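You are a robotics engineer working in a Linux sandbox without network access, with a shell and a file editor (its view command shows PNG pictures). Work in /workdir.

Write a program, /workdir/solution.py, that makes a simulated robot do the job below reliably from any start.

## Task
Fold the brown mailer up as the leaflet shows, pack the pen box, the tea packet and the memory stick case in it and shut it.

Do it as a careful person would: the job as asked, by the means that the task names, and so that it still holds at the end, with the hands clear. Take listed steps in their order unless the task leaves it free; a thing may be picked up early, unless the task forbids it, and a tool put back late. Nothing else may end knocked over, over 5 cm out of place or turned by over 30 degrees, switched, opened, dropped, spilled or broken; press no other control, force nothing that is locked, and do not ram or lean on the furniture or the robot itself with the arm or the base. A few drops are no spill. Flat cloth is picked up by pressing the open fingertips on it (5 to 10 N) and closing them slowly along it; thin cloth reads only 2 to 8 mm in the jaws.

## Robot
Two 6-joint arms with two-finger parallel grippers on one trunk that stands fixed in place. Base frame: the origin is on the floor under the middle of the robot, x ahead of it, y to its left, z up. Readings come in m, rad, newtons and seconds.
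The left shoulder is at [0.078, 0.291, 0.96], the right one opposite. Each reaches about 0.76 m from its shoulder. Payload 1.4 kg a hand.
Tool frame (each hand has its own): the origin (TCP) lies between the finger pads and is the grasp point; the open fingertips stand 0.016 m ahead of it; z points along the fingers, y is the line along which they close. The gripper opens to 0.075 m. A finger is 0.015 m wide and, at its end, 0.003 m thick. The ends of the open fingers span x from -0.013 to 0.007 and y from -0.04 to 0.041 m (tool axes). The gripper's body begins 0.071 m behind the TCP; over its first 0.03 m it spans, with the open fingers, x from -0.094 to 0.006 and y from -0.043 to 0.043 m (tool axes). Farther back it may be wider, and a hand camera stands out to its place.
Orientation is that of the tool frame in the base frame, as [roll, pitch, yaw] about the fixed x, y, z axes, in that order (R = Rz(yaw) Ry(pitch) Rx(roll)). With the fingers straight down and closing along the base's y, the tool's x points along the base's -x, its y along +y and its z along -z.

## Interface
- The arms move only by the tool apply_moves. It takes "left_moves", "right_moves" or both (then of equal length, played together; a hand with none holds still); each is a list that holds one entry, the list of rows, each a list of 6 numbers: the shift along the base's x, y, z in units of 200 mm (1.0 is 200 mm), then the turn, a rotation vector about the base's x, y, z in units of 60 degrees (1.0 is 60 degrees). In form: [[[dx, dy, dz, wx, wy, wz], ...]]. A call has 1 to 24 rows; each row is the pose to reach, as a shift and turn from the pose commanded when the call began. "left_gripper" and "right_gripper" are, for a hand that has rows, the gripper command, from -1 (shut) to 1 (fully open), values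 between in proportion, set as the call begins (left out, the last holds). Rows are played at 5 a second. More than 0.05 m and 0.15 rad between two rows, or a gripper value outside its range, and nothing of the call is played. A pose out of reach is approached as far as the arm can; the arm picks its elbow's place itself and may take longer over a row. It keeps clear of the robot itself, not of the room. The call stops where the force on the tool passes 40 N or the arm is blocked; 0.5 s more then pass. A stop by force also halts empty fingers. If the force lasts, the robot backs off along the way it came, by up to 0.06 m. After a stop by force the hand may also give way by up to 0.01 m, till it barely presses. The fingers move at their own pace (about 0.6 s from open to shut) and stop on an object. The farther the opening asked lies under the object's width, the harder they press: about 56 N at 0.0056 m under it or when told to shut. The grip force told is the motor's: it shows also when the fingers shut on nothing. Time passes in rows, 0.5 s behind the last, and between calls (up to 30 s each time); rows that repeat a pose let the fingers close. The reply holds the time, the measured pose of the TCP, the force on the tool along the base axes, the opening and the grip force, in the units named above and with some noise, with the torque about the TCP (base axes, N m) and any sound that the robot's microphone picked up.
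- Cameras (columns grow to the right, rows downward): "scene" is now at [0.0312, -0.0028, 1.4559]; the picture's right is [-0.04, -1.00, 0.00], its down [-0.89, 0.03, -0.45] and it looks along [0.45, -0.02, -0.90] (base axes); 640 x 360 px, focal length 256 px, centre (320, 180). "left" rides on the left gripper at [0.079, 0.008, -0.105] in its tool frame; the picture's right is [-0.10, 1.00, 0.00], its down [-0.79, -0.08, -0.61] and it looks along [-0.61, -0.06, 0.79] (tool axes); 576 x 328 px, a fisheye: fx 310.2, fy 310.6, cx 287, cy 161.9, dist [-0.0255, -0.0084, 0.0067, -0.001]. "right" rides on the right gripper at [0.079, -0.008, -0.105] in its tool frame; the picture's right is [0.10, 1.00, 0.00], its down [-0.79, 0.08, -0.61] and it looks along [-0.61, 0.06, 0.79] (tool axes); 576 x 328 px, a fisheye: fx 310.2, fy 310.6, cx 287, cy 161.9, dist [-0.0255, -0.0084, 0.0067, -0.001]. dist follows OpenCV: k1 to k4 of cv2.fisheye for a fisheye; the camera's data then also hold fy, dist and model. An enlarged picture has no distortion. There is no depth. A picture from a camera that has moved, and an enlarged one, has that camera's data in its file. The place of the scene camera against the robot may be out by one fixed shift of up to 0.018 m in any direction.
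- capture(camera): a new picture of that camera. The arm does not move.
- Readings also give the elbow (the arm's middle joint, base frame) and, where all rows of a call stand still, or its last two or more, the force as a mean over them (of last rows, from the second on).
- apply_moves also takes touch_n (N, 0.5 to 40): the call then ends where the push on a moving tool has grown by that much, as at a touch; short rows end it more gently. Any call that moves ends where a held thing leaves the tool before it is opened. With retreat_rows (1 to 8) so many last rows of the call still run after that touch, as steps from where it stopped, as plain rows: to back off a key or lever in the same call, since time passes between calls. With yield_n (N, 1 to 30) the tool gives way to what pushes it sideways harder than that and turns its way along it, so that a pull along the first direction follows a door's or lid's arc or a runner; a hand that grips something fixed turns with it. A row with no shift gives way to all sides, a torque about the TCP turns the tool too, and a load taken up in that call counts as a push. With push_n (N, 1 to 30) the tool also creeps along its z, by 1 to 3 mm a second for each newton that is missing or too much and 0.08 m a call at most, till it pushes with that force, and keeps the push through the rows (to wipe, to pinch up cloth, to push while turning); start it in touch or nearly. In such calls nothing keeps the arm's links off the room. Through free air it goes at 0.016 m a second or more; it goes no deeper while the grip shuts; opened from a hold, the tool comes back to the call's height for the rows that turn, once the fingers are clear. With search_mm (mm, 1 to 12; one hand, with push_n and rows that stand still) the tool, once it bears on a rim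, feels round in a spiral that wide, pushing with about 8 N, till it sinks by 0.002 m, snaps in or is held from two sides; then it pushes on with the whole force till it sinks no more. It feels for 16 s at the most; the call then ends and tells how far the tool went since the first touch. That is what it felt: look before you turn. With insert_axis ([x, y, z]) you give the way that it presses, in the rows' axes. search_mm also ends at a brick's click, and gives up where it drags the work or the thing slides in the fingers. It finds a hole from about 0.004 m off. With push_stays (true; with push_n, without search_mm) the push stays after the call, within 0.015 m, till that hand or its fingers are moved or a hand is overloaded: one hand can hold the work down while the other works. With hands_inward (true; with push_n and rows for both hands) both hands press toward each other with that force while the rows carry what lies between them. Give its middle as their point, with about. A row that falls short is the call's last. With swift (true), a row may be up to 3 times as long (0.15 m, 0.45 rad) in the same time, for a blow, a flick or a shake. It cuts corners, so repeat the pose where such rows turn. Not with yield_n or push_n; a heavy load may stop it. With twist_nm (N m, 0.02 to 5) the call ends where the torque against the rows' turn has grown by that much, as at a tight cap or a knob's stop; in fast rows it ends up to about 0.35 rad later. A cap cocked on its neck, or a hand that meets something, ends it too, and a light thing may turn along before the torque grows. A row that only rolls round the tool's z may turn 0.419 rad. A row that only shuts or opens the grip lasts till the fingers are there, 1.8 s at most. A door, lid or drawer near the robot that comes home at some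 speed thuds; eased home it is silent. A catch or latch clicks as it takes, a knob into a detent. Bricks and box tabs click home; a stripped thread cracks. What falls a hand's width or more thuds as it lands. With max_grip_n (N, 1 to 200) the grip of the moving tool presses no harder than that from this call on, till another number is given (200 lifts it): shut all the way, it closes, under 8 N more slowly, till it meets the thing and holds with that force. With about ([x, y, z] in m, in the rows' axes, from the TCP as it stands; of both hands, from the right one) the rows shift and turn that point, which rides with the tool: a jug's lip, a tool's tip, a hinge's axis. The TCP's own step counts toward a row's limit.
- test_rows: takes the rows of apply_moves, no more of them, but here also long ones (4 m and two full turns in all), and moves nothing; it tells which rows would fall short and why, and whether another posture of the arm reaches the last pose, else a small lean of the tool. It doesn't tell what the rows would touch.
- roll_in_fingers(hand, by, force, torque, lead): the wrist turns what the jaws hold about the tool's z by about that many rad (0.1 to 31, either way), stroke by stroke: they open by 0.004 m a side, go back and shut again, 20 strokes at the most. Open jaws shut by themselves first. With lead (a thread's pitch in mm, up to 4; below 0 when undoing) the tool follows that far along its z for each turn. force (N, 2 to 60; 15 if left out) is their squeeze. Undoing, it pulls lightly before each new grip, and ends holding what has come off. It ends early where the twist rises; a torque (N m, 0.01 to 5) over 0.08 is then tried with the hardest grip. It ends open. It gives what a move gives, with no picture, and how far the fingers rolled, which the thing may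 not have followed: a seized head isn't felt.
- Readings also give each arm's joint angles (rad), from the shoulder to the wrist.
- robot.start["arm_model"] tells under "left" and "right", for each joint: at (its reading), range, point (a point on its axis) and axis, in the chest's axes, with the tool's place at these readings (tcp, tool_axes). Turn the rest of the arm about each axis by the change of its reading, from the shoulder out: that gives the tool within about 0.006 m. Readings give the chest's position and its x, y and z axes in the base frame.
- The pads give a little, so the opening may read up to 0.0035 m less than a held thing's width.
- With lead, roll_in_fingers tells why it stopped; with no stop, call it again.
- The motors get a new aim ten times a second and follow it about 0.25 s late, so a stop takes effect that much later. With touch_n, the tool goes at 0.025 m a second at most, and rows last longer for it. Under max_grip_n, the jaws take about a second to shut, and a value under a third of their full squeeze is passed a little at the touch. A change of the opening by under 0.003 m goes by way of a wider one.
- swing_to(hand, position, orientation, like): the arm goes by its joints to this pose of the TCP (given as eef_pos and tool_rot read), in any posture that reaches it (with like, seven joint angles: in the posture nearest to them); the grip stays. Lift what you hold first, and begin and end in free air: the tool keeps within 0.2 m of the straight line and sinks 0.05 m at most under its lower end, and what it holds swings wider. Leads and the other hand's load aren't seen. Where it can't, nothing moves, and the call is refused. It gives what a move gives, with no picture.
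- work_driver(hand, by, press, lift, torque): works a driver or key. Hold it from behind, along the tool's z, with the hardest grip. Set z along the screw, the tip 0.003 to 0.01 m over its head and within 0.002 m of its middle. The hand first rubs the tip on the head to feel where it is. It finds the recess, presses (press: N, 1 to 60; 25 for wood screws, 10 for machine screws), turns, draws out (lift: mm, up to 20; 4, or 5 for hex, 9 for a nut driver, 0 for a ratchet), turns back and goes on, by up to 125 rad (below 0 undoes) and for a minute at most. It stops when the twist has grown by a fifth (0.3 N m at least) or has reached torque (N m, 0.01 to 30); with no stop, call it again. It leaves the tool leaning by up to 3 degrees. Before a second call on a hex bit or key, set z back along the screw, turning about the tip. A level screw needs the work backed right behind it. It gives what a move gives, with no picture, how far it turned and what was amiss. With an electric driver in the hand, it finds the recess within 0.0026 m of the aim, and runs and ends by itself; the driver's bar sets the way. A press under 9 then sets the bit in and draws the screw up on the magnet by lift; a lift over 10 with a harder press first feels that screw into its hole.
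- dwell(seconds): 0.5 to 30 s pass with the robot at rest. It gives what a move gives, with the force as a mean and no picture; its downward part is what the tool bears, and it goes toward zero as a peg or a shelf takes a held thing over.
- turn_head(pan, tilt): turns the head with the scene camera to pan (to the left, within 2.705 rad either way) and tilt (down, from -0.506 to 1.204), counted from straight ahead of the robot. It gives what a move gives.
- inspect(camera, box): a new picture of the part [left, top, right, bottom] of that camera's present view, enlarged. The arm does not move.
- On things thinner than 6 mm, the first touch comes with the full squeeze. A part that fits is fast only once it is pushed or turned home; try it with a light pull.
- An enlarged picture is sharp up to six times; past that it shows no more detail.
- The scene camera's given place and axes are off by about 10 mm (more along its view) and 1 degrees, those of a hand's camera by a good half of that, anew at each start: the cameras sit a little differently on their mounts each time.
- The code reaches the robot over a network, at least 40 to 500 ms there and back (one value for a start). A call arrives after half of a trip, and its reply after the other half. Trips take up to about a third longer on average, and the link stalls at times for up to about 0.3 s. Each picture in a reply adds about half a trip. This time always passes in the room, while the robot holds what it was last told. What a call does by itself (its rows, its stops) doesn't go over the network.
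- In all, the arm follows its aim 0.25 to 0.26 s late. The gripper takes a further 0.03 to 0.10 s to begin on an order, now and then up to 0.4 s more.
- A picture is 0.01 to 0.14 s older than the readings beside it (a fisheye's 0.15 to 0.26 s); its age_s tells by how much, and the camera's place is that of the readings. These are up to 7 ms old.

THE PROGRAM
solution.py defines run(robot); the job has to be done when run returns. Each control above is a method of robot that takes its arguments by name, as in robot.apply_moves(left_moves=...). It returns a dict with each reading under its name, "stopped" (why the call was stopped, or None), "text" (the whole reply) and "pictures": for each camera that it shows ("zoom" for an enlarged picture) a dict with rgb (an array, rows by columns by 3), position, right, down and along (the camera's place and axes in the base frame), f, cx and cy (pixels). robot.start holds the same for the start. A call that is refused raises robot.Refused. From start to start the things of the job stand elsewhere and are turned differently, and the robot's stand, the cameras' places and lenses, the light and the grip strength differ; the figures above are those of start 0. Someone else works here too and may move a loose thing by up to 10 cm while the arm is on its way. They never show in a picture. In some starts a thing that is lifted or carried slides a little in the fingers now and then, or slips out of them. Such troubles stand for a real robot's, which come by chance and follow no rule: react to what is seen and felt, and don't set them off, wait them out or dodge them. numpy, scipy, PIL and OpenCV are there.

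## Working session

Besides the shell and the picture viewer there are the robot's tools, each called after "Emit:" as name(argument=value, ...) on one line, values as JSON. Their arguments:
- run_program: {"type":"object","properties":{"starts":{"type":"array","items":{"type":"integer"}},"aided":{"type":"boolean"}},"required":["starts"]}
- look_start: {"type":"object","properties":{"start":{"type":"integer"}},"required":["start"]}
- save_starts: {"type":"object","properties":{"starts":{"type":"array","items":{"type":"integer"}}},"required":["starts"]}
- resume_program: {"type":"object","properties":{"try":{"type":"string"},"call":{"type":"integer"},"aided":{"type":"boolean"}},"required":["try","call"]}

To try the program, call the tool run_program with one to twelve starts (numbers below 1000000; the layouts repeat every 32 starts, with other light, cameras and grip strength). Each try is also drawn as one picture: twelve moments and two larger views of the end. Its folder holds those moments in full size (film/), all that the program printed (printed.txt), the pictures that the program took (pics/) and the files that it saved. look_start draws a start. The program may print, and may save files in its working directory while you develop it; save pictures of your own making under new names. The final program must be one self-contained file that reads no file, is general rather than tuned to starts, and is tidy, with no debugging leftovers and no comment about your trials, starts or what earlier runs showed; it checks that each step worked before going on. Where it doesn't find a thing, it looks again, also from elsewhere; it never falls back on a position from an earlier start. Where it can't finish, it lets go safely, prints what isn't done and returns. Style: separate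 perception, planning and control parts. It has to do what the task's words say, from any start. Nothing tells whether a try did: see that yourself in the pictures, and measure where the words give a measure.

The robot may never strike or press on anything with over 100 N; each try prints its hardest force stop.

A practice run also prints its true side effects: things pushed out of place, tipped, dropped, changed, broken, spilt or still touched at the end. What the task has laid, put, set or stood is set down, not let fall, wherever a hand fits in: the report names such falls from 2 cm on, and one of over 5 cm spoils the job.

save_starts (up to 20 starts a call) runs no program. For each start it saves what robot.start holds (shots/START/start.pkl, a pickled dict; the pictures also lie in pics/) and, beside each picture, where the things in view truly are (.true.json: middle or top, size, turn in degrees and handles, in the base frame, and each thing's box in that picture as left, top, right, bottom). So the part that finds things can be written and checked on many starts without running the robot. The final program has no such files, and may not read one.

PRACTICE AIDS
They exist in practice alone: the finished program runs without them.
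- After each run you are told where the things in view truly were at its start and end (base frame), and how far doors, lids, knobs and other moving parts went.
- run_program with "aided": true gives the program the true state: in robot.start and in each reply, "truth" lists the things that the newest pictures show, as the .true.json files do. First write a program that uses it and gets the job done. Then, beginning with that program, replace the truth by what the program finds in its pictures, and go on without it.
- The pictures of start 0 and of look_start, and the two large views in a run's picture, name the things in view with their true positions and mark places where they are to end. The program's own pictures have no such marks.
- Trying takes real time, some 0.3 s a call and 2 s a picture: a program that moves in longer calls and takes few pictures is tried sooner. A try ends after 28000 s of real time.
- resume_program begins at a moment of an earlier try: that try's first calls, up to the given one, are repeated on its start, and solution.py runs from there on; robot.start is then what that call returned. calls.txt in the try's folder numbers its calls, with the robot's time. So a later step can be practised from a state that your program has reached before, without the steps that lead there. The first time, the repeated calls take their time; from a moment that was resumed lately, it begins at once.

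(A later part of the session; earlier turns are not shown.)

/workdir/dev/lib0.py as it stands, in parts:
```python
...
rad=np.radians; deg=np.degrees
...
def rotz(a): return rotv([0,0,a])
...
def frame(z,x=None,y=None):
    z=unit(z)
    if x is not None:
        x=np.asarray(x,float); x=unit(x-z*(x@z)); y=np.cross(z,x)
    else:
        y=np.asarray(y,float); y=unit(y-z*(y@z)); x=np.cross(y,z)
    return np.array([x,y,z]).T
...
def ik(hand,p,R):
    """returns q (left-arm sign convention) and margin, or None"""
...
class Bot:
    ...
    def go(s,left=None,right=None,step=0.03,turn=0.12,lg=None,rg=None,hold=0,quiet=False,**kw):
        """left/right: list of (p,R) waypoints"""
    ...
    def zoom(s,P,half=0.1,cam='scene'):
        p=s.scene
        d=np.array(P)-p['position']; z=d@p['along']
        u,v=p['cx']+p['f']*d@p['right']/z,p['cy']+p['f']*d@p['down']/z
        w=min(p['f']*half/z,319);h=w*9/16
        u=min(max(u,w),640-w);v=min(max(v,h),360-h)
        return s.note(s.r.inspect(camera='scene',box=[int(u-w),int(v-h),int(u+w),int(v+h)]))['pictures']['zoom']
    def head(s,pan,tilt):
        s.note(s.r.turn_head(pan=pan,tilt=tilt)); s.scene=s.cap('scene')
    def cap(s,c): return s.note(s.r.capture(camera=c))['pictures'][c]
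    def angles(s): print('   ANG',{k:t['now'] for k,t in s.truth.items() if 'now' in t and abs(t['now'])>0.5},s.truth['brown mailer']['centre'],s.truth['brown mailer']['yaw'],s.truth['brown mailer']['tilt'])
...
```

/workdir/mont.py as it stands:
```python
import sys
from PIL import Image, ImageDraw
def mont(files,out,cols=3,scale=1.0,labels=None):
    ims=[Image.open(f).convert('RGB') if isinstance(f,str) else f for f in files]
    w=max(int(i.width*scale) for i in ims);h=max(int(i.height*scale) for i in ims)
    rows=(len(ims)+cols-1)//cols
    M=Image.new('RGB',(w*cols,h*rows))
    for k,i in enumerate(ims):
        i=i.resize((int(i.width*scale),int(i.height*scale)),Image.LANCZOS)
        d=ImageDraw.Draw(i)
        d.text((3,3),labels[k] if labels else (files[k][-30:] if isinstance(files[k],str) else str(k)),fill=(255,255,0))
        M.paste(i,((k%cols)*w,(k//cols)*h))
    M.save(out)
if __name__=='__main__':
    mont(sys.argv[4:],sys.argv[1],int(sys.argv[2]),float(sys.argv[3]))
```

View /workdir/v/a.png

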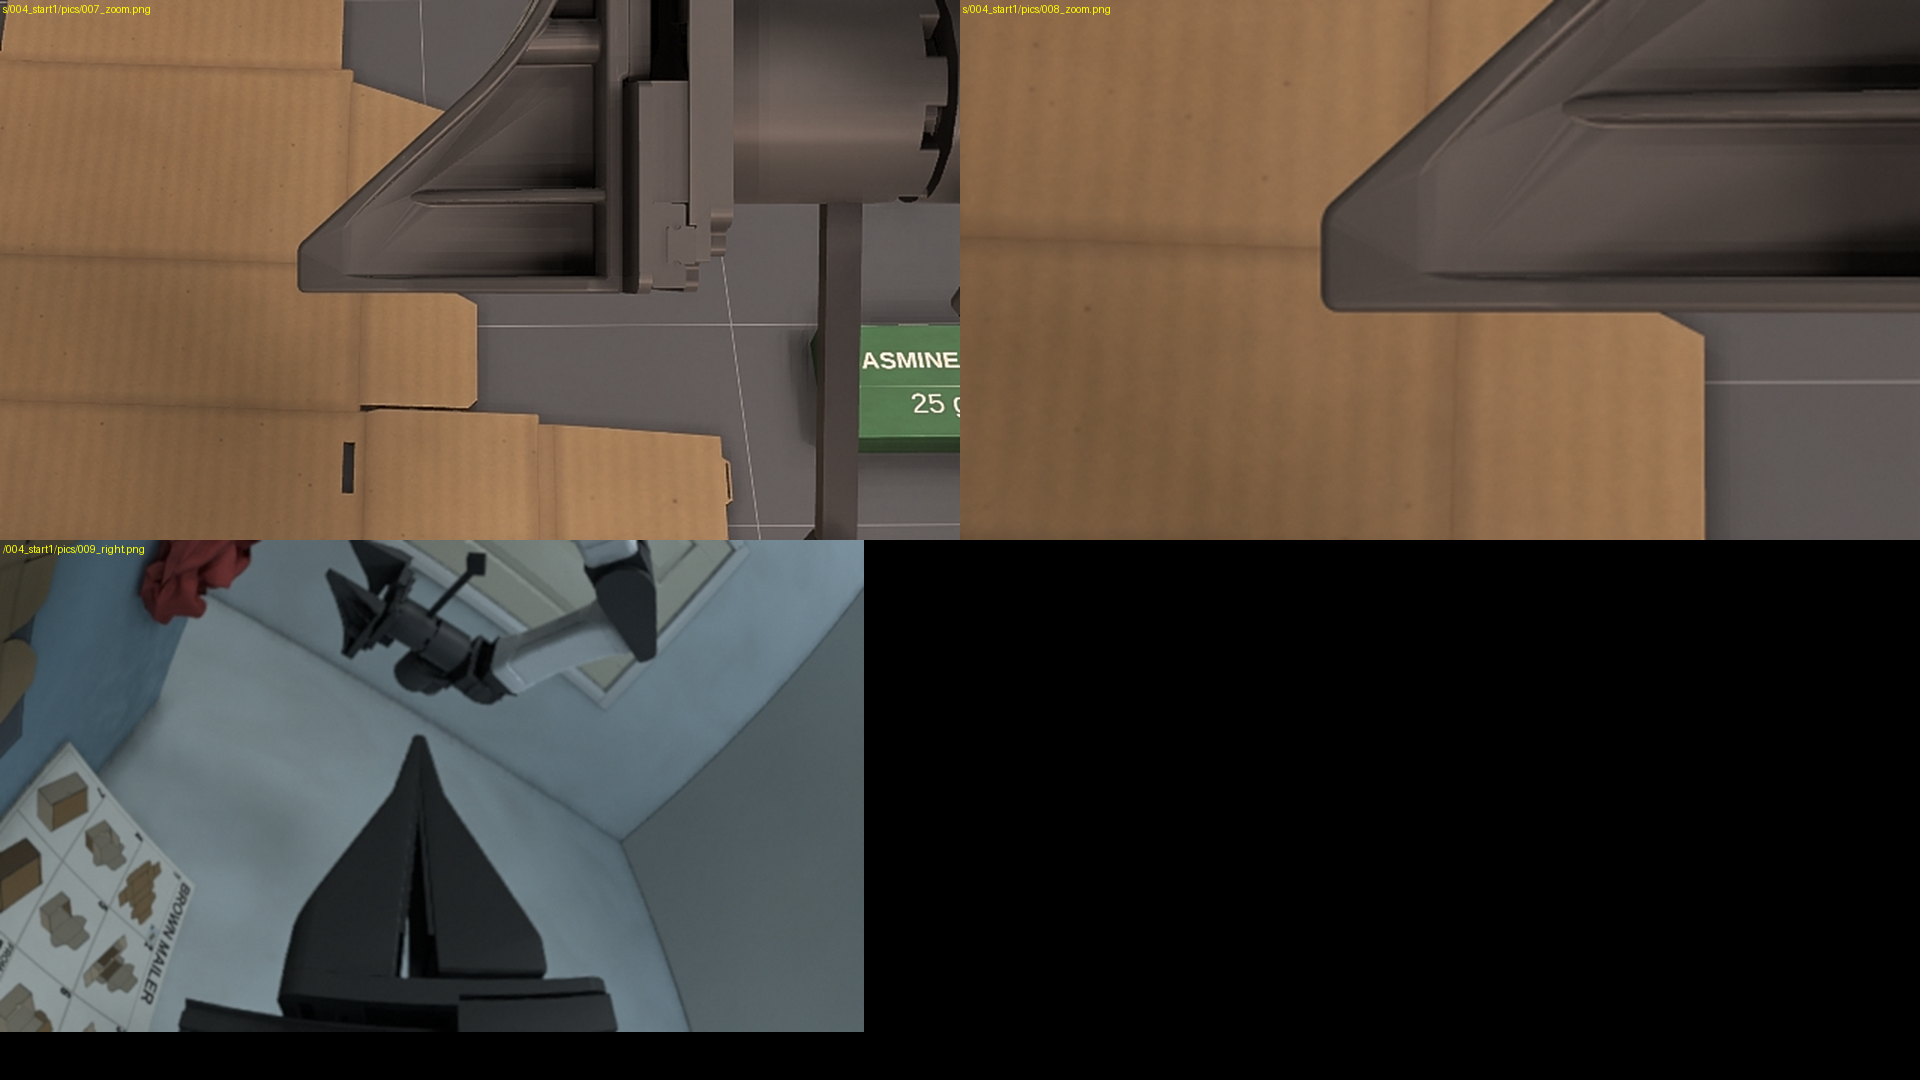

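Emit:
run_program(starts=[1], aided=true)

```text
start 1: the program ran to its end; ended at 55 s after 60 calls; force stops 0; side effects: none; picture: runs/005_start1/film.png
truly, at the start (base frame, m): brown mailer middle [0.323, 0.083, 0.741], turned -93.0 degrees; pen box middle [0.316, -0.385, 0.748], turned -179.0 degrees; brown mailer inside top [0.327, 0.083, 0.743], turned -93.0 degrees; tea packet middle [0.38, -0.25, 0.748], turned -90.0 degrees; memory stick case middle [0.522, -0.243, 0.748], turned 29.0 degrees; brown mailer front wall middle [0.234, 0.087, 0.741], turned to 0.0 degrees (shut 90.0, open 0.0); brown mailer right front ear middle [0.23, -0.029, 0.741], turned to -0.0 degrees (shut 90.0, open 0.0); brown mailer right outer wall middle [0.318, -0.048, 0.741], turned to -0.0 degrees (shut 90.0, open 0.0); brown mailer right wall top middle [0.316, -0.087, 0.741], turned to 0.0 degrees (shut 90.0, open 0.0); brown mailer right back ear middle [0.406, -0.037, 0.741], turned to 0.0 degrees (shut 90.0, open 0.0); brown mailer back wall middle [0.413, 0.079, 0.741], turned to -0.0 degrees (shut 90.0, open 0.0); brown mailer right inner wall middle [0.314, -0.125, 0.741], turned to 0.0 degrees (shut 90.0, open 0.0); brown mailer left front ear middle [0.241, 0.203, 0.741], turned to -0.0 degrees (shut 90.0, open 0.0); brown mailer left outer wall middle [0.329, 0.215, 0.741], turned to -0.0 degrees (shut 90.0, open 0.0); brown mailer left back ear middle [0.417, 0.196, 0.741], turned to 0.0 degrees (shut 90.0, open 0.0); brown mailer left wall top middle [0.331, 0.253, 0.741], turned to 0.0 degrees (shut 90.0, open 0.0)
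truly, at the end (base frame, m): brown mailer middle [0.323, 0.083, 0.741], turned -93.0 degrees; pen box middle [0.316, -0.385, 0.748], turned -179.0 degrees; brown mailer inside top [0.327, 0.083, 0.743], turned -93.0 degrees; tea packet middle [0.38, -0.25, 0.748], turned -90.0 degrees; memory stick case middle [0.522, -0.243, 0.748], turned 29.0 degrees; brown mailer right wall top middle [0.316, -0.087, 0.741], turned to 0.0 degrees (shut 90.0, open 0.0); brown mailer right inner wall middle [0.314, -0.125, 0.741], turned to 0.0 degrees (shut 90.0, open 0.0); brown mailer right outer wall middle [0.318, -0.048, 0.741], turned to -0.0 degrees (shut 90.0, open 0.0); brown mailer right back ear middle [0.406, -0.037, 0.741], turned to 0.0 degrees (shut 90.0, open 0.0); brown mailer right front ear middle [0.23, -0.029, 0.741], turned to -0.0 degrees (shut 90.0, open 0.0); brown mailer right lid wing middle [0.495, -0.035, 0.741], turned to 0.0 degrees (shut 90.0, open 0.0); brown mailer back wall middle [0.413, 0.079, 0.741], turned to -0.0 degrees (shut 90.0, open 0.0); red t-shirt middle [0.43, 0.578, 0.77]; brown mailer front wall middle [0.234, 0.087, 0.741], turned to 0.0 degrees (shut 90.0, open 0.0); brown mailer lid middle [0.501, 0.075, 0.741], turned to -0.0 degrees (shut 90.0, open 0.0); brown mailer left inner wall middle [0.333, 0.292, 0.741], turned to 0.0 degrees (shut 90.0, open 0.0)
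truly, parts that move: brown mailer front wall turns from 90 (shut) to 0 (open) degrees: 0 at the start, 0 to 0 on the way, 0 at the end; brown mailer right front ear turns from 90 (shut) to 0 (open) degrees: -0 at the start, -0 to -0 on the way, -0 at the end; brown mailer right outer wall turns from 90 (shut) to 0 (open) degrees: -0 at the start, -0 to -0 on the way, -0 at the end; brown mailer right wall top turns from 90 (shut) to 0 (open) degrees: 0 at the start, 0 to 0 on the way, 0 at the end; brown mailer right back ear turns from 90 (shut) to 0 (open) degrees: 0 at the start, 0 to 0 on the way, 0 at the end; brown mailer back wall turns from 90 (shut) to 0 (open) degrees: -0 at the start, -0 to -0 on the way, -0 at the end; brown mailer right inner wall turns from 90 (shut) to 0 (open) degrees: 0 at the start, 0 to 0 on the way, 0 at the end; brown mailer left front ear turns from 90 (shut) to 0 (open) degrees: -0 at the start, -0 to -0 on the way, -0 at the end
.8, -0.3] w 0.0
  35.2 r p [ 0.3595 -0.093   0.9003] err [-0.5 -1.   0.3] [ 0.1 -0.2  0. ] F [-2.8, -2.7, -0.1] w 0.0
  36.0 r p [ 0.3597 -0.0936  0.9003] err [-0.3  0.4  0.3] [ 0.1 -0.2 -0.1] F [0.6, -0.7, -0.8] w 0.0
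  36.8 r p [ 0.3604 -0.0947  0.9001] err [0.4 1.3 0.1] [ 0.1 -0.2 -0.1] F [0.9, 0.0, -0.9] w 0.0
  37.7 r p [ 0.3603 -0.0947  0.9001] err [0.3 2.3 0.1] [ 0.1 -0.2 -0.1] F [0.1, 0.8, -0.7] w 0.0
  38.5 r p [ 0.3604 -0.0956  0.8996] err [ 0.4  2.4 -0.4] [ 0.1 -0.1  0. ] F [1.4, 1.0, -0.5] w 0.0
  39.3 r p [ 0.3597 -0.0973  0.8988] err [-0.3  1.7 -1.2] [-0.   0.1  0. ] F [1.0, 0.8, 0.6] w 0.0
  40.2 r p [ 0.3598 -0.0985  0.8988] err [-0.2  1.5 -1.2] [-0.1  0.1 -0.1] F [3.1, 1.9, 1.1] w 0.0
  41.0 r p [ 0.3592 -0.1009  0.8984] err [-0.8  1.1 -1.6] [-0.1  0.2 -0.1] F [-1.2, -0.1, 0.1] w 0.0
  41.8 r p [ 0.3589 -0.1026  0.8988] err [-1.1  1.4 -1.2] [-0.2  0.3 -0.1] F [-3.0, -0.2, -0.8] w 0.0
  42.7 r p [ 0.3583 -0.1008  0.8993] err [-1.7 -0.8 -0.7] [-0.1  0.2  0. ] F [-1.5, -1.3, -0.4] w 0.0
  43.5 r p [ 0.359  -0.1007  0.9001] err [-1.  -0.7 -0.9] [-0.   0.1 -0. ] F [-0.1, -0.7, 0.5] w 0.0
  44.3 r p [ 0.359  -0.1007  0.9001] err [-1.  -0.7 -1.9] [-0.   0.1 -0. ] F [-0.7, 0.3, -1.0] w 0.0
  45.1 r p [ 0.3597 -0.1002  0.9016] err [-0.3 -0.2 -1.4] [-0.  0. -0.] F [-0.6, 0.1, -0.3] w 0.0
  46.0 r p [ 0.3592 -0.1007  0.9017] err [-0.8 -0.7 -2.3] [-0.1  0.1 -0.1] F [0.2, -0.4, -0.5] w 0.0
  46.8 r p [ 0.3589 -0.1004  0.9046] err [-1.1 -0.4 -1.4] [-0.1  0.2 -0. ] F [0.2, 1.2, -0.3] w 0.0
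  47.6 r p [ 0.3596 -0.1011  0.9063] err [-0.4 -1.1 -1.7] [-0.1  0.2 -0.1] F [0.9, 0.7, 0.7] w 0.0
  48.5 r p [ 0.3603 -0.1007  0.9055] err [ 0.3 -0.7 -0.5] [-0.1  0.1 -0.1] F [0.4, -0.4, 0.9] w 0.0
  49.3 r p [ 0.3598 -0.0997  0.9049] err [-0.2  0.3  0.9] [-0.  0. -0.] F [1.4, 0.6, 0.8] w 0.0
  50.1 r p [ 0.3603 -0.1002  0.9046] err [ 0.3 -0.2  1.6] [-0.   0.  -0.1] F [0.5, 0.4, 0.6] w 0.0
  51.0 r p [ 0.3598 -0.1002  0.9029] err [-0.2 -0.2  0.9] [-0.   0.  -0.1] F [1.2, -0.1, 1.2] w 0.0
  51.8 r p [ 0.3601 -0.1004  0.9021] err [ 0.1 -0.4  1.1] [-0.   0.  -0.1] F [0.2, 0.3, 0.1] w 0.0
  52.6 r p [ 0.3601 -0.0995  0.9014] err [0.1 0.5 1.4] [ 0.1 -0.2 -0. ] F [0.6, 0.7, 1.4] w 0.0
  53.5 r p [ 0.3604 -0.0994  0.9001] err [0.4 0.6 2.1] [ 0.2 -0.3 -0. ] F [0.2, 0.2, 0.6] w 0.0
  54.3 r p [ 0.3606 -0.0999  0.8982] err [0.6 0.1 2.2] [ 0.1 -0.2 -0.1] F [-1.7, -0.4, 0.6] w 0.0
  55.1 r p [ 0.3595 -0.1003  0.8991] err [-0.5 -0.3 -0.9] [-0.   0.  -0.1] F [-0.6, 0.0, 0.3] w 0.0
```

```bash
cd /workdir; P=runs/005_start1/pics; python3 mont.py v/a.png 2 1.2 $P/*zoom.png $P/0{09,14}_right.png 2>&1 || ls $P; head -12 runs/005_start1/printed.txt; cat $P/007_zoom.json $P/008_zoom.json
```

```text
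Traceback (most recent call last):
  File "/workdir/mont.py", line 15, in <module>
    mont(sys.argv[4:],sys.argv[1],int(sys.argv[2]),float(sys.argv[3]))
    ~~~~^^^^^^^^^^^^^^^^^^^^^^^^^^^^^^^^^^^^^^^^^^^^^^^^^^^^^^^^^^^^^^
  File "/workdir/mont.py", line 4, in mont
    ims=[Image.open(f).convert('RGB') if isinstance(f,str) else f for f in files]
         ~~~~~~~~~~^^^
FileNotFoundError: [Errno 2] No such file or directory: 'runs/005_start1/pics/009_right.png'
000_left.json
000_left.png
000_right.json
000_right.png
000_scene.json
000_scene.png
003_scene.json
003_scene.png
006_zoom.json
006_zoom.png
007_zoom.json
007_zoom.png
008_right.json
008_right.png
012_zoom.json
012_zoom.png
013_zoom.json
013_zoom.png
014_right.json
014_right.png
017_right.json
017_right.png
   3.6 l p [0.3298 0.45   0.9802] err [-0.2  0.   0.2] [ 0.1  0.2 -0.3] F [-2.2, -1.7, -1.2] w 0.0752
(array([ 0.5796, -0.1919,  2.661 , -0.8982,  2.562 , -0.52  ]), np.float64(0.3930254131142701))
   8.6 r p [ 0.2869 -0.0001  1.027 ] err [1.5 0.3 0.3] [-0.1 -0.1 -0.1] F [1.4, 0.1, -0.2] w 0.0001
POSE [ 0.2869 -0.0001  1.027 ] [[0.49843199172244995, -0.866925953853048, 0.0022226478745047684], [-0.0024921807268195595, 0.0011309581203329255, 0.9999962549774646], [-0.8669252209174769, -0.49843566432360403, -0.001596830445299957]]
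(array([ 0.5796, -0.1919,  2.661 , -0.8982,  2.562 , -0.52  ]), np.float64(0.3930254131142701))
  12.1 r p [ 0.2862 -0.0006  1.027 ] err [ 0.9 -0.2  0.3] [-0.1 -0.1 -0.2] F [-0.2, -0.3, 0.7] w 0.0748
POSE [ 0.2862 -0.0006  1.027 ] [[0.4984319917224502, -0.8669232977426035, 0.003089572572546606], [-0.0024921807268195595, 0.002130953643165623, 0.9999946240214475], [-0.8669252209174771, -0.49843701193597206, -0.0010983940656337232]]
  17.6 r p [ 0.3588 -0.0993  0.901 ] err [-1.2  0.7  1. ] [ 0.1 -0.3  0.6] F [-3.2, -1.8, -0.8] w 0.0
  18.6 r p [ 0.3599 -0.0994  0.9009] err [-1.1  0.6  0.9] [ 0.1 -0.3  0.3] F [-0.8, -0.5, 0.3] w 0.0
  19.4 r p [ 0.361  -0.0991  0.9002] err [-1.   0.9  0.2] [ 0.1 -0.3  0.3] F [-2.2, -1.0, -1.4] w 0.0
  20.2 r p [ 0.3619 -0.0985  0.9   ] err [-1.1  1.5  0. ] [ 0.1 -0.3  0.3] F [-1.6, -1.4, -0.1] w 0.0
  21.1 r p [ 0.363  -0.0991  0.9005] err [-1.   0.9  0.5] [ 0.1 -0.3  0.1] F [-1.7, -0.7, -0.5] w 0.0
{"position": [0.0369, -0.0001, 1.4606], "right": [-0.0011, -1.0, 0.0], "down": [-0.8678, 0.001, -0.4969], "along": [0.4969, -0.0006, -0.8678], "f": 2646.1, "cx": 248.4, "cy": 194.3, "age_s": 0.023}cat: runs/005_start1/pics/008_zoom.json: No such file or directory
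```

View /workdir/v/a.png

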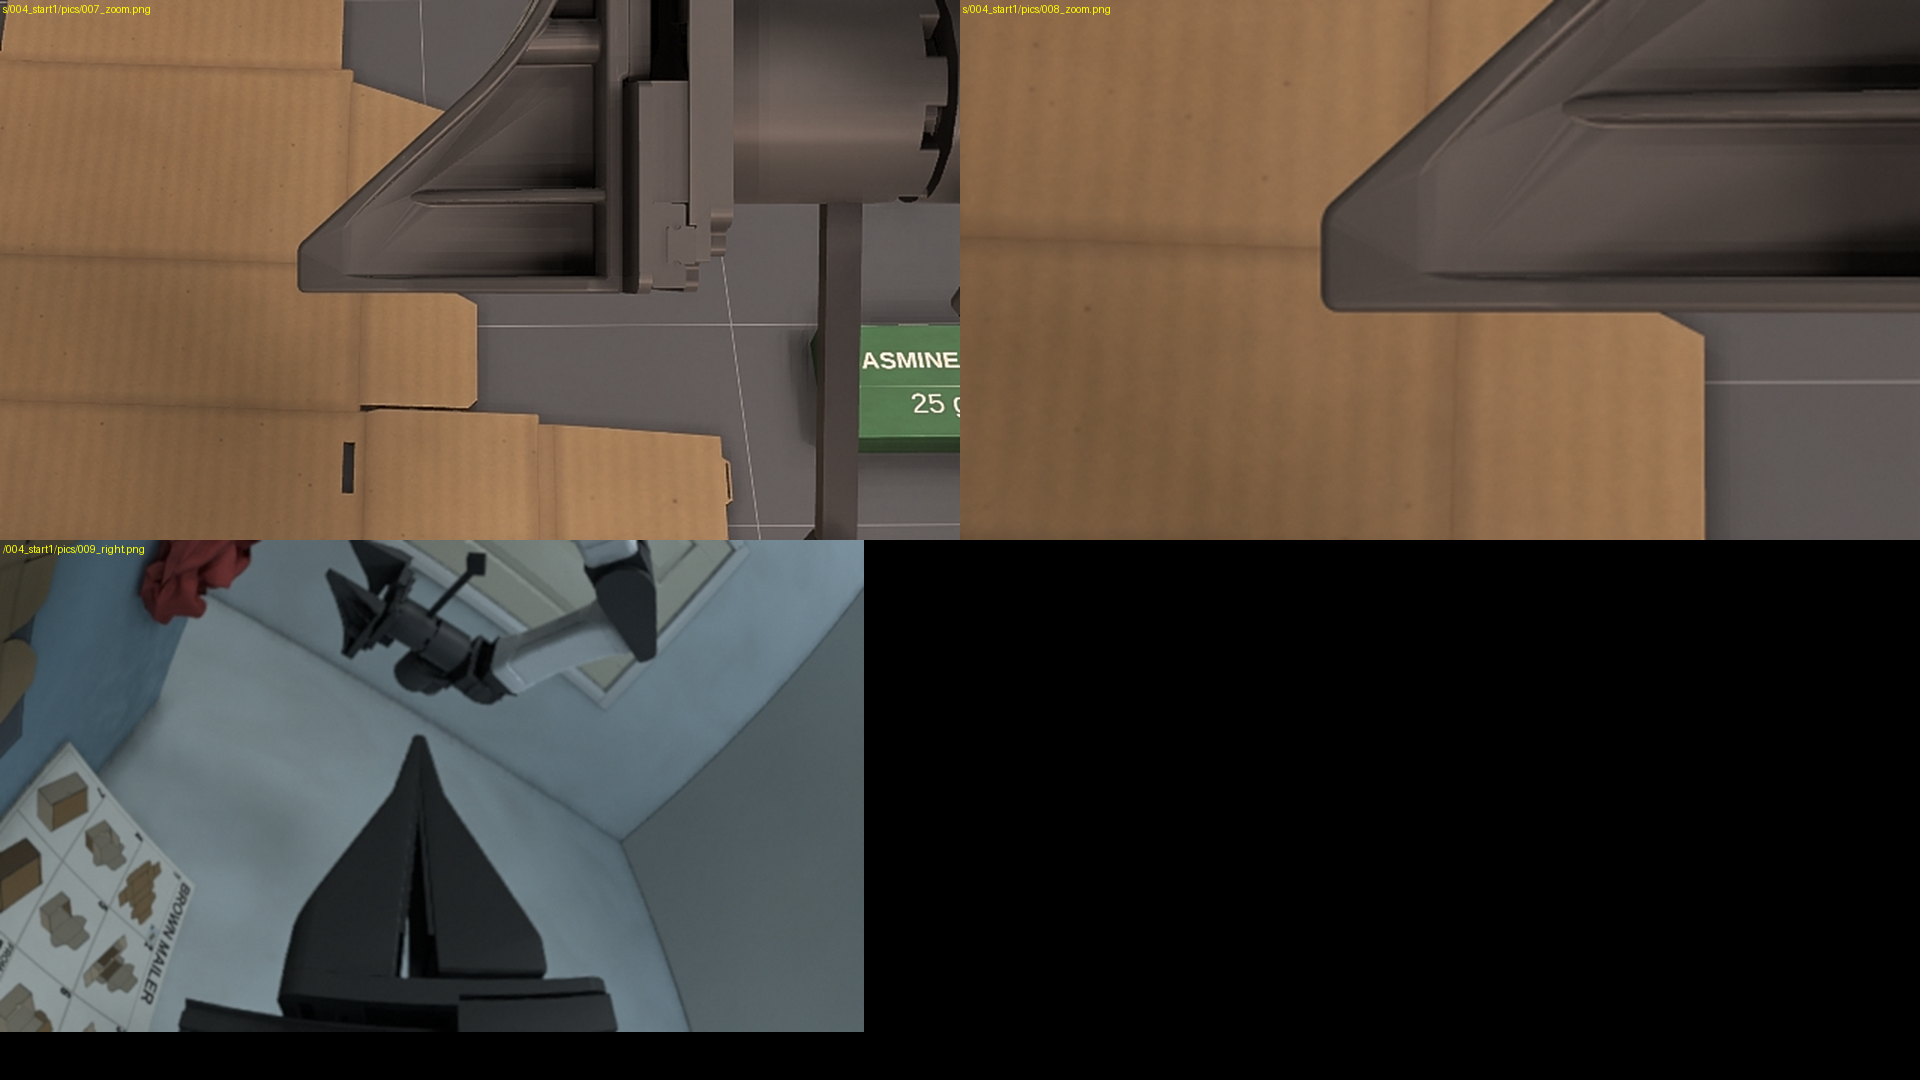

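```bash
cd /workdir; P=runs/005_start1/pics; python3 mont.py v/a.png 2 1 $P/*zoom.png $P/0{14,17}_right.png 2>&1 || ls $P;  cat $P/006_zoom.json runs/004_start1/pics/00[78]_zoom.json
```

```text
{"position": [0.0369, -0.0001, 1.4606], "right": [-0.0011, -1.0, 0.0], "down": [-0.8678, 0.001, -0.4969], "along": [0.4969, -0.0006, -0.8678], "f": 1231.2, "cx": 200.0, "cy": 186.7, "age_s": 0.043}{"position": [0.0369, 0.0, 1.4606], "right": [-0.0001, -1.0, 0.0], "down": [-0.8678, 0.0001, -0.4969], "along": [0.4969, 0.0, -0.8678], "f": 1231.2, "cx": 200.0, "cy": 186.7, "age_s": 0.026}{"position": [0.0369, 0.0, 1.4606], "right": [-0.0001, -1.0, 0.0], "down": [-0.8678, 0.0001, -0.4969], "along": [0.4969, 0.0, -0.8678], "f": 2624.4, "cx": 244.2, "cy": 189.5, "age_s": 0.016}
```

View /workdir/v/a.png

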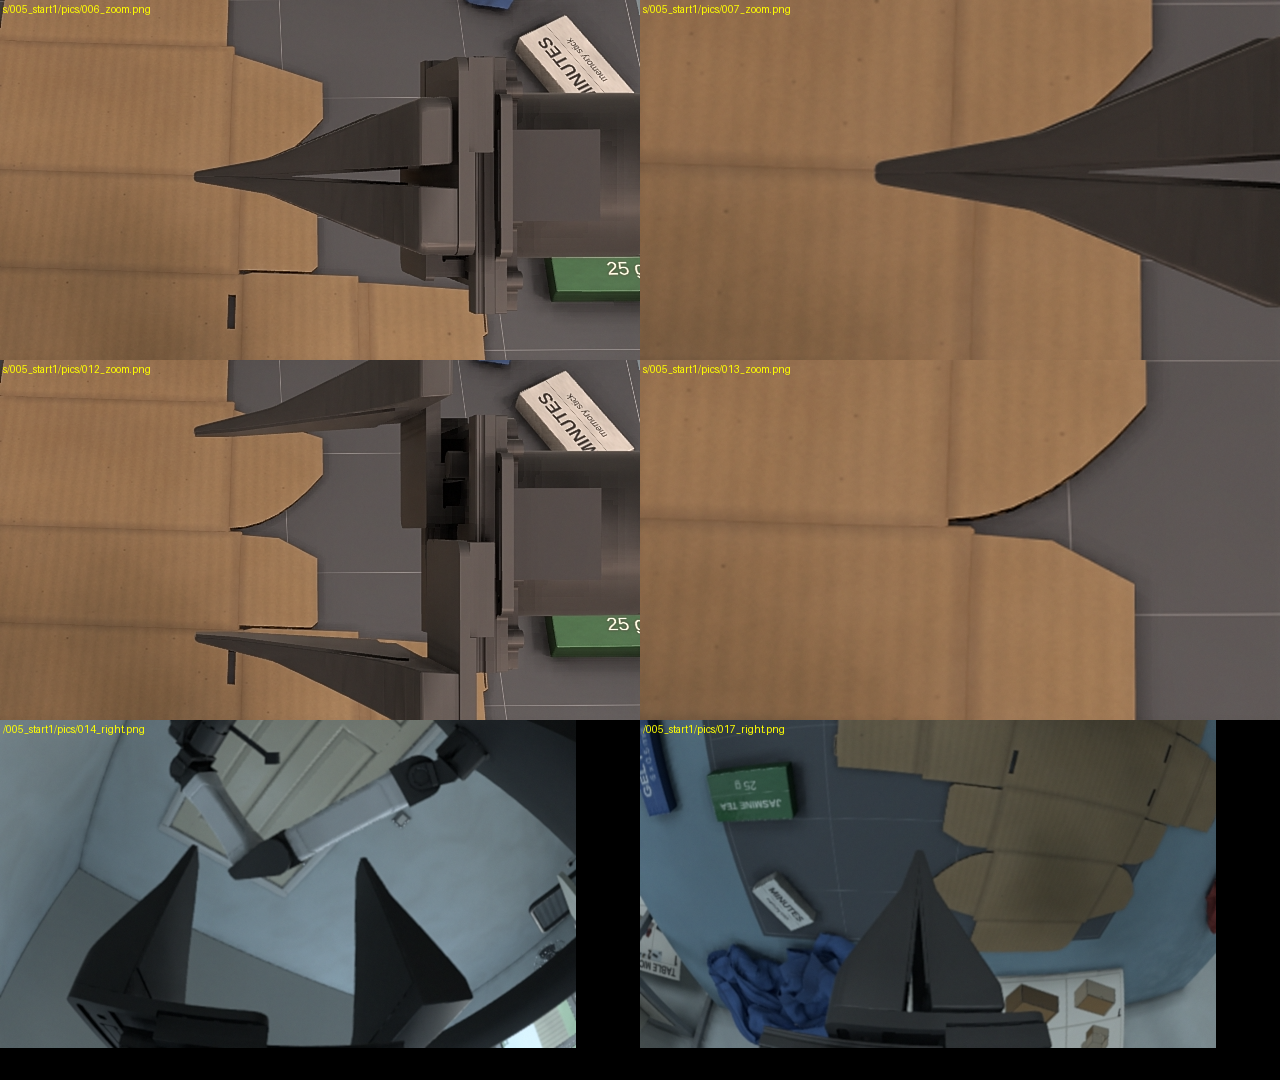

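```bash
cd /workdir; cat > dev/e2.py <<'E'
def run(robot):
    b=Bot(robot); b.scene=robot.start['pictures']['scene']
    m=b.truth['brown mailer']; C=np.array(m['centre']); C[2]=0.74; M=rotz(rad(m['yaw']))
    def tip(loc,R):  # mailer-frame tip position -> TCP pose
        Rw=M@R; return (C+M@np.array(loc)/1000-Rw[:,2]*0.016,Rw)
    b.head(0.25,1.1)
    RL=frame([0.4,0,-1],x=[0,-1,0])
    RR=frame([-0.3,0.0,-1],x=[1,0,0])
    for h,w in (('left',tip([-40,10,3],RL)),('right',tip([40,-140,0],RR))): print(ik(h,*w))
    b.go(left=tip([-40,10,40],RL),right=tip([50,-135,100],RR),lg=-1,rg=-1)
    for z in (15,10,6,3,0,-3,-6,-9):
        b.go(left=tip([-40,10,z],RL))
    b.zoom(C,0.25)
    b.go(right=tip([50,-140,20],RR))
    for z in (10,6,3,0,-3):
        b.go(right=tip([50,-140,z],RR))
    b.zoom(C+M@[0.05,-0.12,0],0.08); b.cap('right');b.cap('left')
    for y in (-134,-130,-126,-122,-118):
        b.go(right=tip([50,y,-3],RR))
    b.zoom(C+M@[0.05,-0.12,0],0.08); b.angles()
    for a in (5,10,20,30,45,60):
        b.go(right=tip([50,-54-64*np.cos(rad(a)),64*np.sin(rad(a))],RR),step=0.004)
        b.zoom(C+M@[0.05,-0.10,0],0.12); b.angles()
E
cat dev/lib0.py dev/e2.py > solution.py
```

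```text
(no output)
```

Emit:
run_program(starts=[9], aided=true)

```text
start 9: the program ran to its end; ended at 31 s after 39 calls; force stops 0; side effects: mailer is still touched; picture: runs/006_start9/film.png
truly, at the start (base frame, m): brown mailer middle [0.386, 0.118, 0.741], turned -95.0 degrees; pen box middle [0.492, -0.293, 0.748], turned -81.0 degrees; brown mailer inside top [0.39, 0.118, 0.743], turned -95.0 degrees; tea packet middle [0.329, -0.28, 0.748], turned 95.0 degrees; memory stick case middle [0.601, -0.323, 0.748], turned 50.0 degrees; brown mailer right front ear middle [0.288, 0.01, 0.741], turned to -0.0 degrees (shut 90.0, open 0.0); brown mailer front wall middle [0.297, 0.126, 0.741], turned to 0.0 degrees (shut 90.0, open 0.0); brown mailer right inner wall middle [0.368, -0.089, 0.741], turned to 0.0 degrees (shut 90.0, open 0.0); brown mailer right outer wall middle [0.375, -0.013, 0.741], turned to -0.0 degrees (shut 90.0, open 0.0); brown mailer right wall top middle [0.372, -0.051, 0.741], turned to 0.0 degrees (shut 90.0, open 0.0); brown mailer right back ear middle [0.464, -0.005, 0.741], turned to 0.0 degrees (shut 90.0, open 0.0); brown mailer left front ear middle [0.308, 0.242, 0.741], turned to -0.0 degrees (shut 90.0, open 0.0); brown mailer back wall middle [0.475, 0.111, 0.741], turned to -0.0 degrees (shut 90.0, open 0.0); brown mailer left outer wall middle [0.397, 0.249, 0.741], turned to -0.0 degrees (shut 90.0, open 0.0); brown mailer left wall top middle [0.4, 0.288, 0.741], turned to 0.0 degrees (shut 90.0, open 0.0); brown mailer left back ear middle [0.483, 0.227, 0.741], turned to 0.0 degrees (shut 90.0, open 0.0)
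truly, at the end (base frame, m): brown mailer middle [0.386, 0.118, 0.741], turned -95.0 degrees; pen box middle [0.492, -0.293, 0.748], turned -81.0 degrees; brown mailer inside top [0.39, 0.118, 0.743], turned -95.0 degrees; tea packet middle [0.329, -0.28, 0.748], turned 95.0 degrees; memory stick case middle [0.601, -0.323, 0.748], turned 50.0 degrees; brown mailer right front ear middle [0.288, 0.01, 0.742], turned to -0.0 degrees (shut 90.0, open 0.0); brown mailer left outer wall middle [0.397, 0.249, 0.741], turned to 0.0 degrees (shut 90.0, open 0.0); brown mailer front wall middle [0.297, 0.126, 0.741], turned to 0.0 degrees (shut 90.0, open 0.0); brown mailer back wall middle [0.475, 0.111, 0.741], turned to 0.0 degrees (shut 90.0, open 0.0); brown mailer left back ear middle [0.483, 0.227, 0.741], turned to 0.0 degrees (shut 90.0, open 0.0); brown mailer left front ear middle [0.308, 0.242, 0.741], turned to 0.0 degrees (shut 90.0, open 0.0); brown mailer left wall top middle [0.4, 0.288, 0.742], turned to -0.0 degrees (shut 90.0, open 0.0); brown mailer right outer wall middle [0.375, -0.013, 0.741], turned to 0.0 degrees (shut 90.0, open 0.0); brown mailer right wall top middle [0.372, -0.051, 0.742], turned to -0.0 degrees (shut 90.0, open 0.0); brown mailer left inner wall middle [0.403, 0.326, 0.742], turned to -0.0 degrees (shut 90.0, open 0.0); brown mailer lid middle [0.563, 0.103, 0.742], turned to -0.0 degrees (shut 90.0, open 0.0)
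truly, parts that move: brown mailer right front ear turns from 90 (shut) to 0 (open) degrees: -0 at the start, -0 to -0 on the way, -0 at the end; brown mailer front wall turns from 90 (shut) to 0 (open) degrees: 0 at the start, 0 to 0 on the way, 0 at the end; brown mailer right inner wall turns from 90 (shut) to 0 (open) degrees: 0 at the start, 0 to 0 on the way, 0 at the end; brown mailer right outer wall turns from 90 (shut) to 0 (open) degrees: -0 at the start, -0 to -0 on the way, 0 at the end; brown mailer right wall top turns from 90 (shut) to 0 (open) degrees: 0 at the start, 0 to 0 on the way, -0 at the end; brown mailer right back ear turns from 90 (shut) to 0 (open) degrees: 0 at the start, 0 to 0 on the way, 0 at the end; brown mailer left front ear turns from 90 (shut) to 0 (open) degrees: -0 at the start, -0 to -0 on the way, 0 at the end; brown mailer back wall turns from 90 (shut) to 0 (open) degrees: -0 at the start, -0 to -0 on the way, 0 at the end
.4014 0.163  0.7625] err [1.4 0.1 1.6] [ 0.2 -0.1  0.1] F [0.2, 0.4, -0.3] w 0.0
   8.0 l p [0.4018 0.1629 0.7606] err [1.8 0.  2.7] [ 0.2 -0.2  0.1] F [-0.9, 0.0, 1.6] w 0.0
   8.8 l p [0.4018 0.163  0.7605] err [1.8 0.1 5.6] [ 0.2 -0.2  0.1] F [0.5, 0.1, 2.3] w 0.0
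   9.7 l p [0.4016 0.1625 0.7602] err [ 1.6 -0.4  8.3] [ 0.2 -0.2  0.1] F [-1.0, 1.3, 3.5] w 0.0
  10.5 l p [0.4017 0.1629 0.7597] err [ 1.7  0.  10.8] [-0.  -0.2  0.2] F [-3.3, 0.9, 5.8] w 0.0
  11.3 l p [0.401  0.162  0.7596] err [ 1.  -0.9 13.7] [-0.3 -0.1  0.2] F [-0.7, 1.6, 6.8] w 0.0
  12.7 r p [0.2434 0.0756 0.7789] err [ 1.6 -0.2  3.6] [ 0.3 -0.3 -0.2] F [-0.3, 0.0, 0.4] w 0.0
  13.5 r p [0.2424 0.075  0.7678] err [ 0.6 -0.8  2.5] [ 0.3 -0.2 -0.2] F [0.6, 0.0, 1.2] w 0.0
  14.3 r p [0.2429 0.0756 0.7638] err [ 1.1 -0.2  2.5] [ 0.3 -0.2 -0.2] F [0.2, -0.6, 0.3] w 0.0
  15.1 r p [0.243  0.0756 0.7606] err [ 1.2 -0.2  2.3] [ 0.3 -0.2 -0.2] F [0.2, 0.6, 0.9] w 0.0
  16.0 r p [0.2431 0.076  0.7583] err [1.3 0.2 3. ] [ 0.3 -0.2 -0.2] F [-0.1, -0.3, -0.3] w 0.0
  16.8 r p [0.2435 0.075  0.7545] err [ 1.7 -0.8  2.2] [ 0.3 -0.2 -0.3] F [-1.7, -2.2, 1.6] w 0.0
  18.1 r p [0.2459 0.0742 0.7533] err [-1.9 -1.1  1. ] [ 0.2 -0.2 -0.1] F [-0.6, -1.2, -0.1] w 0.0
  18.9 r p [0.2497 0.0744 0.7533] err [-2.  -0.5  1. ] [ 0.2  0.1 -0.1] F [-2.9, -2.3, -0.1] w 0.0
  19.7 r p [0.2502 0.0742 0.7535] err [-5.5 -0.4  1.2] [0.3 0.7 0.1] F [-1.5, -0.4, 0.2] w 0.0
  20.5 r p [0.2505 0.0741 0.7536] err [-9.2 -0.1  1.3] [0.2 1.2 0.3] F [-1.4, -0.6, 0.3] w 0.0
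  21.4 r p [0.2512 0.0736 0.7534] err [-12.5  -0.3   1.1] [0.1 1.9 0.5] F [-4.1, -1.3, 0.8] w 0.0
   ANG {} [0.386, 0.118, 0.741] -95.0 0
  22.7 r p [0.2517 0.0734 0.7555] err [-12.2  -0.5  -5.4] [-0.1  2.   0.5] F [-2.2, 0.1, -0.8] w 0.0
   ANG {} [0.386, 0.118, 0.741] -95.0 0
  23.9 r p [0.2529 0.0713 0.7592] err [-11.8  -2.5  -7.2] [-0.5  2.1  0.4] F [-1.5, 0.1, -1.3] w 0.0
   ANG {} [0.386, 0.118, 0.741] -95.0 0
  25.4 r p [0.2639 0.0736 0.7733] err [-3.6  0.  -3.9] [ 0.1  0.7 -0.1] F [-1.4, -0.9, -1.0] w 0.0
   ANG {} [0.386, 0.118, 0.741] -95.0 0
  26.8 r p [0.2688 0.0731 0.7834] err [-3.4 -0.  -3.9] [0.  0.6 0. ] F [-0.5, -0.8, -0.3] w 0.0
   ANG {} [0.386, 0.118, 0.741] -95.0 0
  28.6 r p [0.2796 0.0713 0.7964] err [-2.8 -1.  -4.2] [-0.2  0.4 -0.1] F [-0.1, -0.5, -1.6] w 0.0
   ANG {} [0.386, 0.118, 0.741] -95.0 0
  30.4 r p [0.2941 0.0696 0.8072] err [-1.5 -1.5 -3.6] [-0.3 -0.  -0.2] F [-0.6, -1.4, -0.2] w 0.0
   ANG {} [0.386, 0.118, 0.741] -95.0 0
```

```bash
cd /workdir; P=runs/006_start9/pics; python3 mont.py v/a.png 3 1 $(ls $P/*.png | tail -n +5 | head -9)
```

```text
(no output)
```

View /workdir/v/a.png

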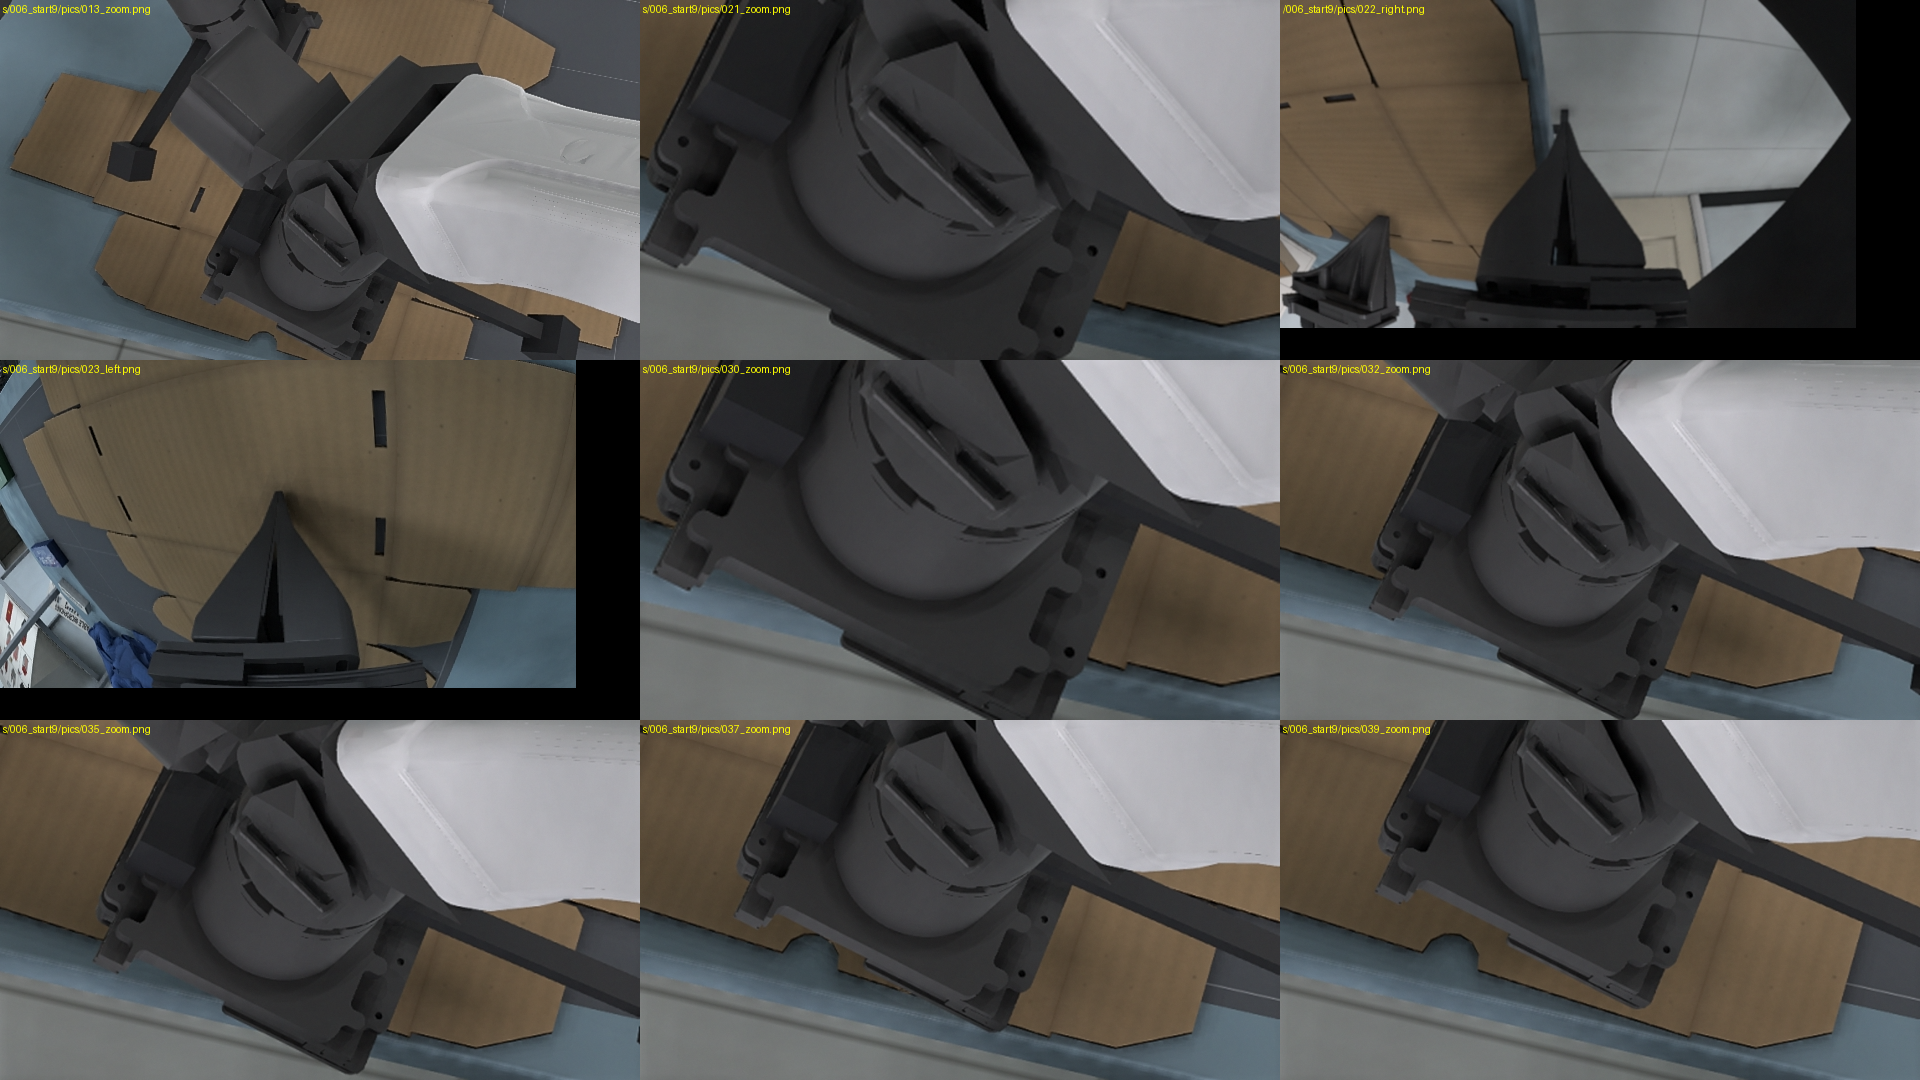

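```bash
cd /workdir; cat > dev/e3.py <<'E'
def run(robot):
    b=Bot(robot); b.scene=robot.start['pictures']['scene']
    m=b.truth['brown mailer']; C=np.array(m['centre']); C[2]=0.74; M=rotz(rad(m['yaw']))
    def tip(loc,R):  # mailer-frame tip position -> TCP pose
        Rw=M@R; return (C+M@np.array(loc)/1000-Rw[:,2]*0.016,Rw)
    RL=frame([0.4,0,-1],x=[0,-1,0])
    b.go(left=tip([10,-80,40],RL),lg=-1,rg=-1)
    b.go(left=tip([10,-80,-15],RL))
    for tilt in (12,30,50):
        RR=frame([-np.sin(rad(tilt)),0.0,-np.cos(rad(tilt))],x=[0,-1,0])
        print('TILT',tilt,ik('right',*tip([150,-80,0],RR)))
        b.go(right=tip([156,-80,60],RR))
        b.go(right=tip([156,-80,5],RR))
        b.go(right=tip([156,-80,-7],RR))
        b.go(right=tip([128,-80,-6],RR),step=0.005)
        b.cap('right'); b.angles()
        for a in (5,15,30,50,70,90):
            b.go(right=tip([92.5+36*np.cos(rad(a)),-80,40*np.sin(rad(a))],RR),step=0.004)
            b.cap('right'); b.angles()
        b.go(right=tip([156,-80,60],RR))
        b.cap('right'); b.angles()
        if b.truth['right front ear']['now']>5: break
E
cat dev/lib0.py dev/e3.py > solution.py
```

```text
(no output)
```

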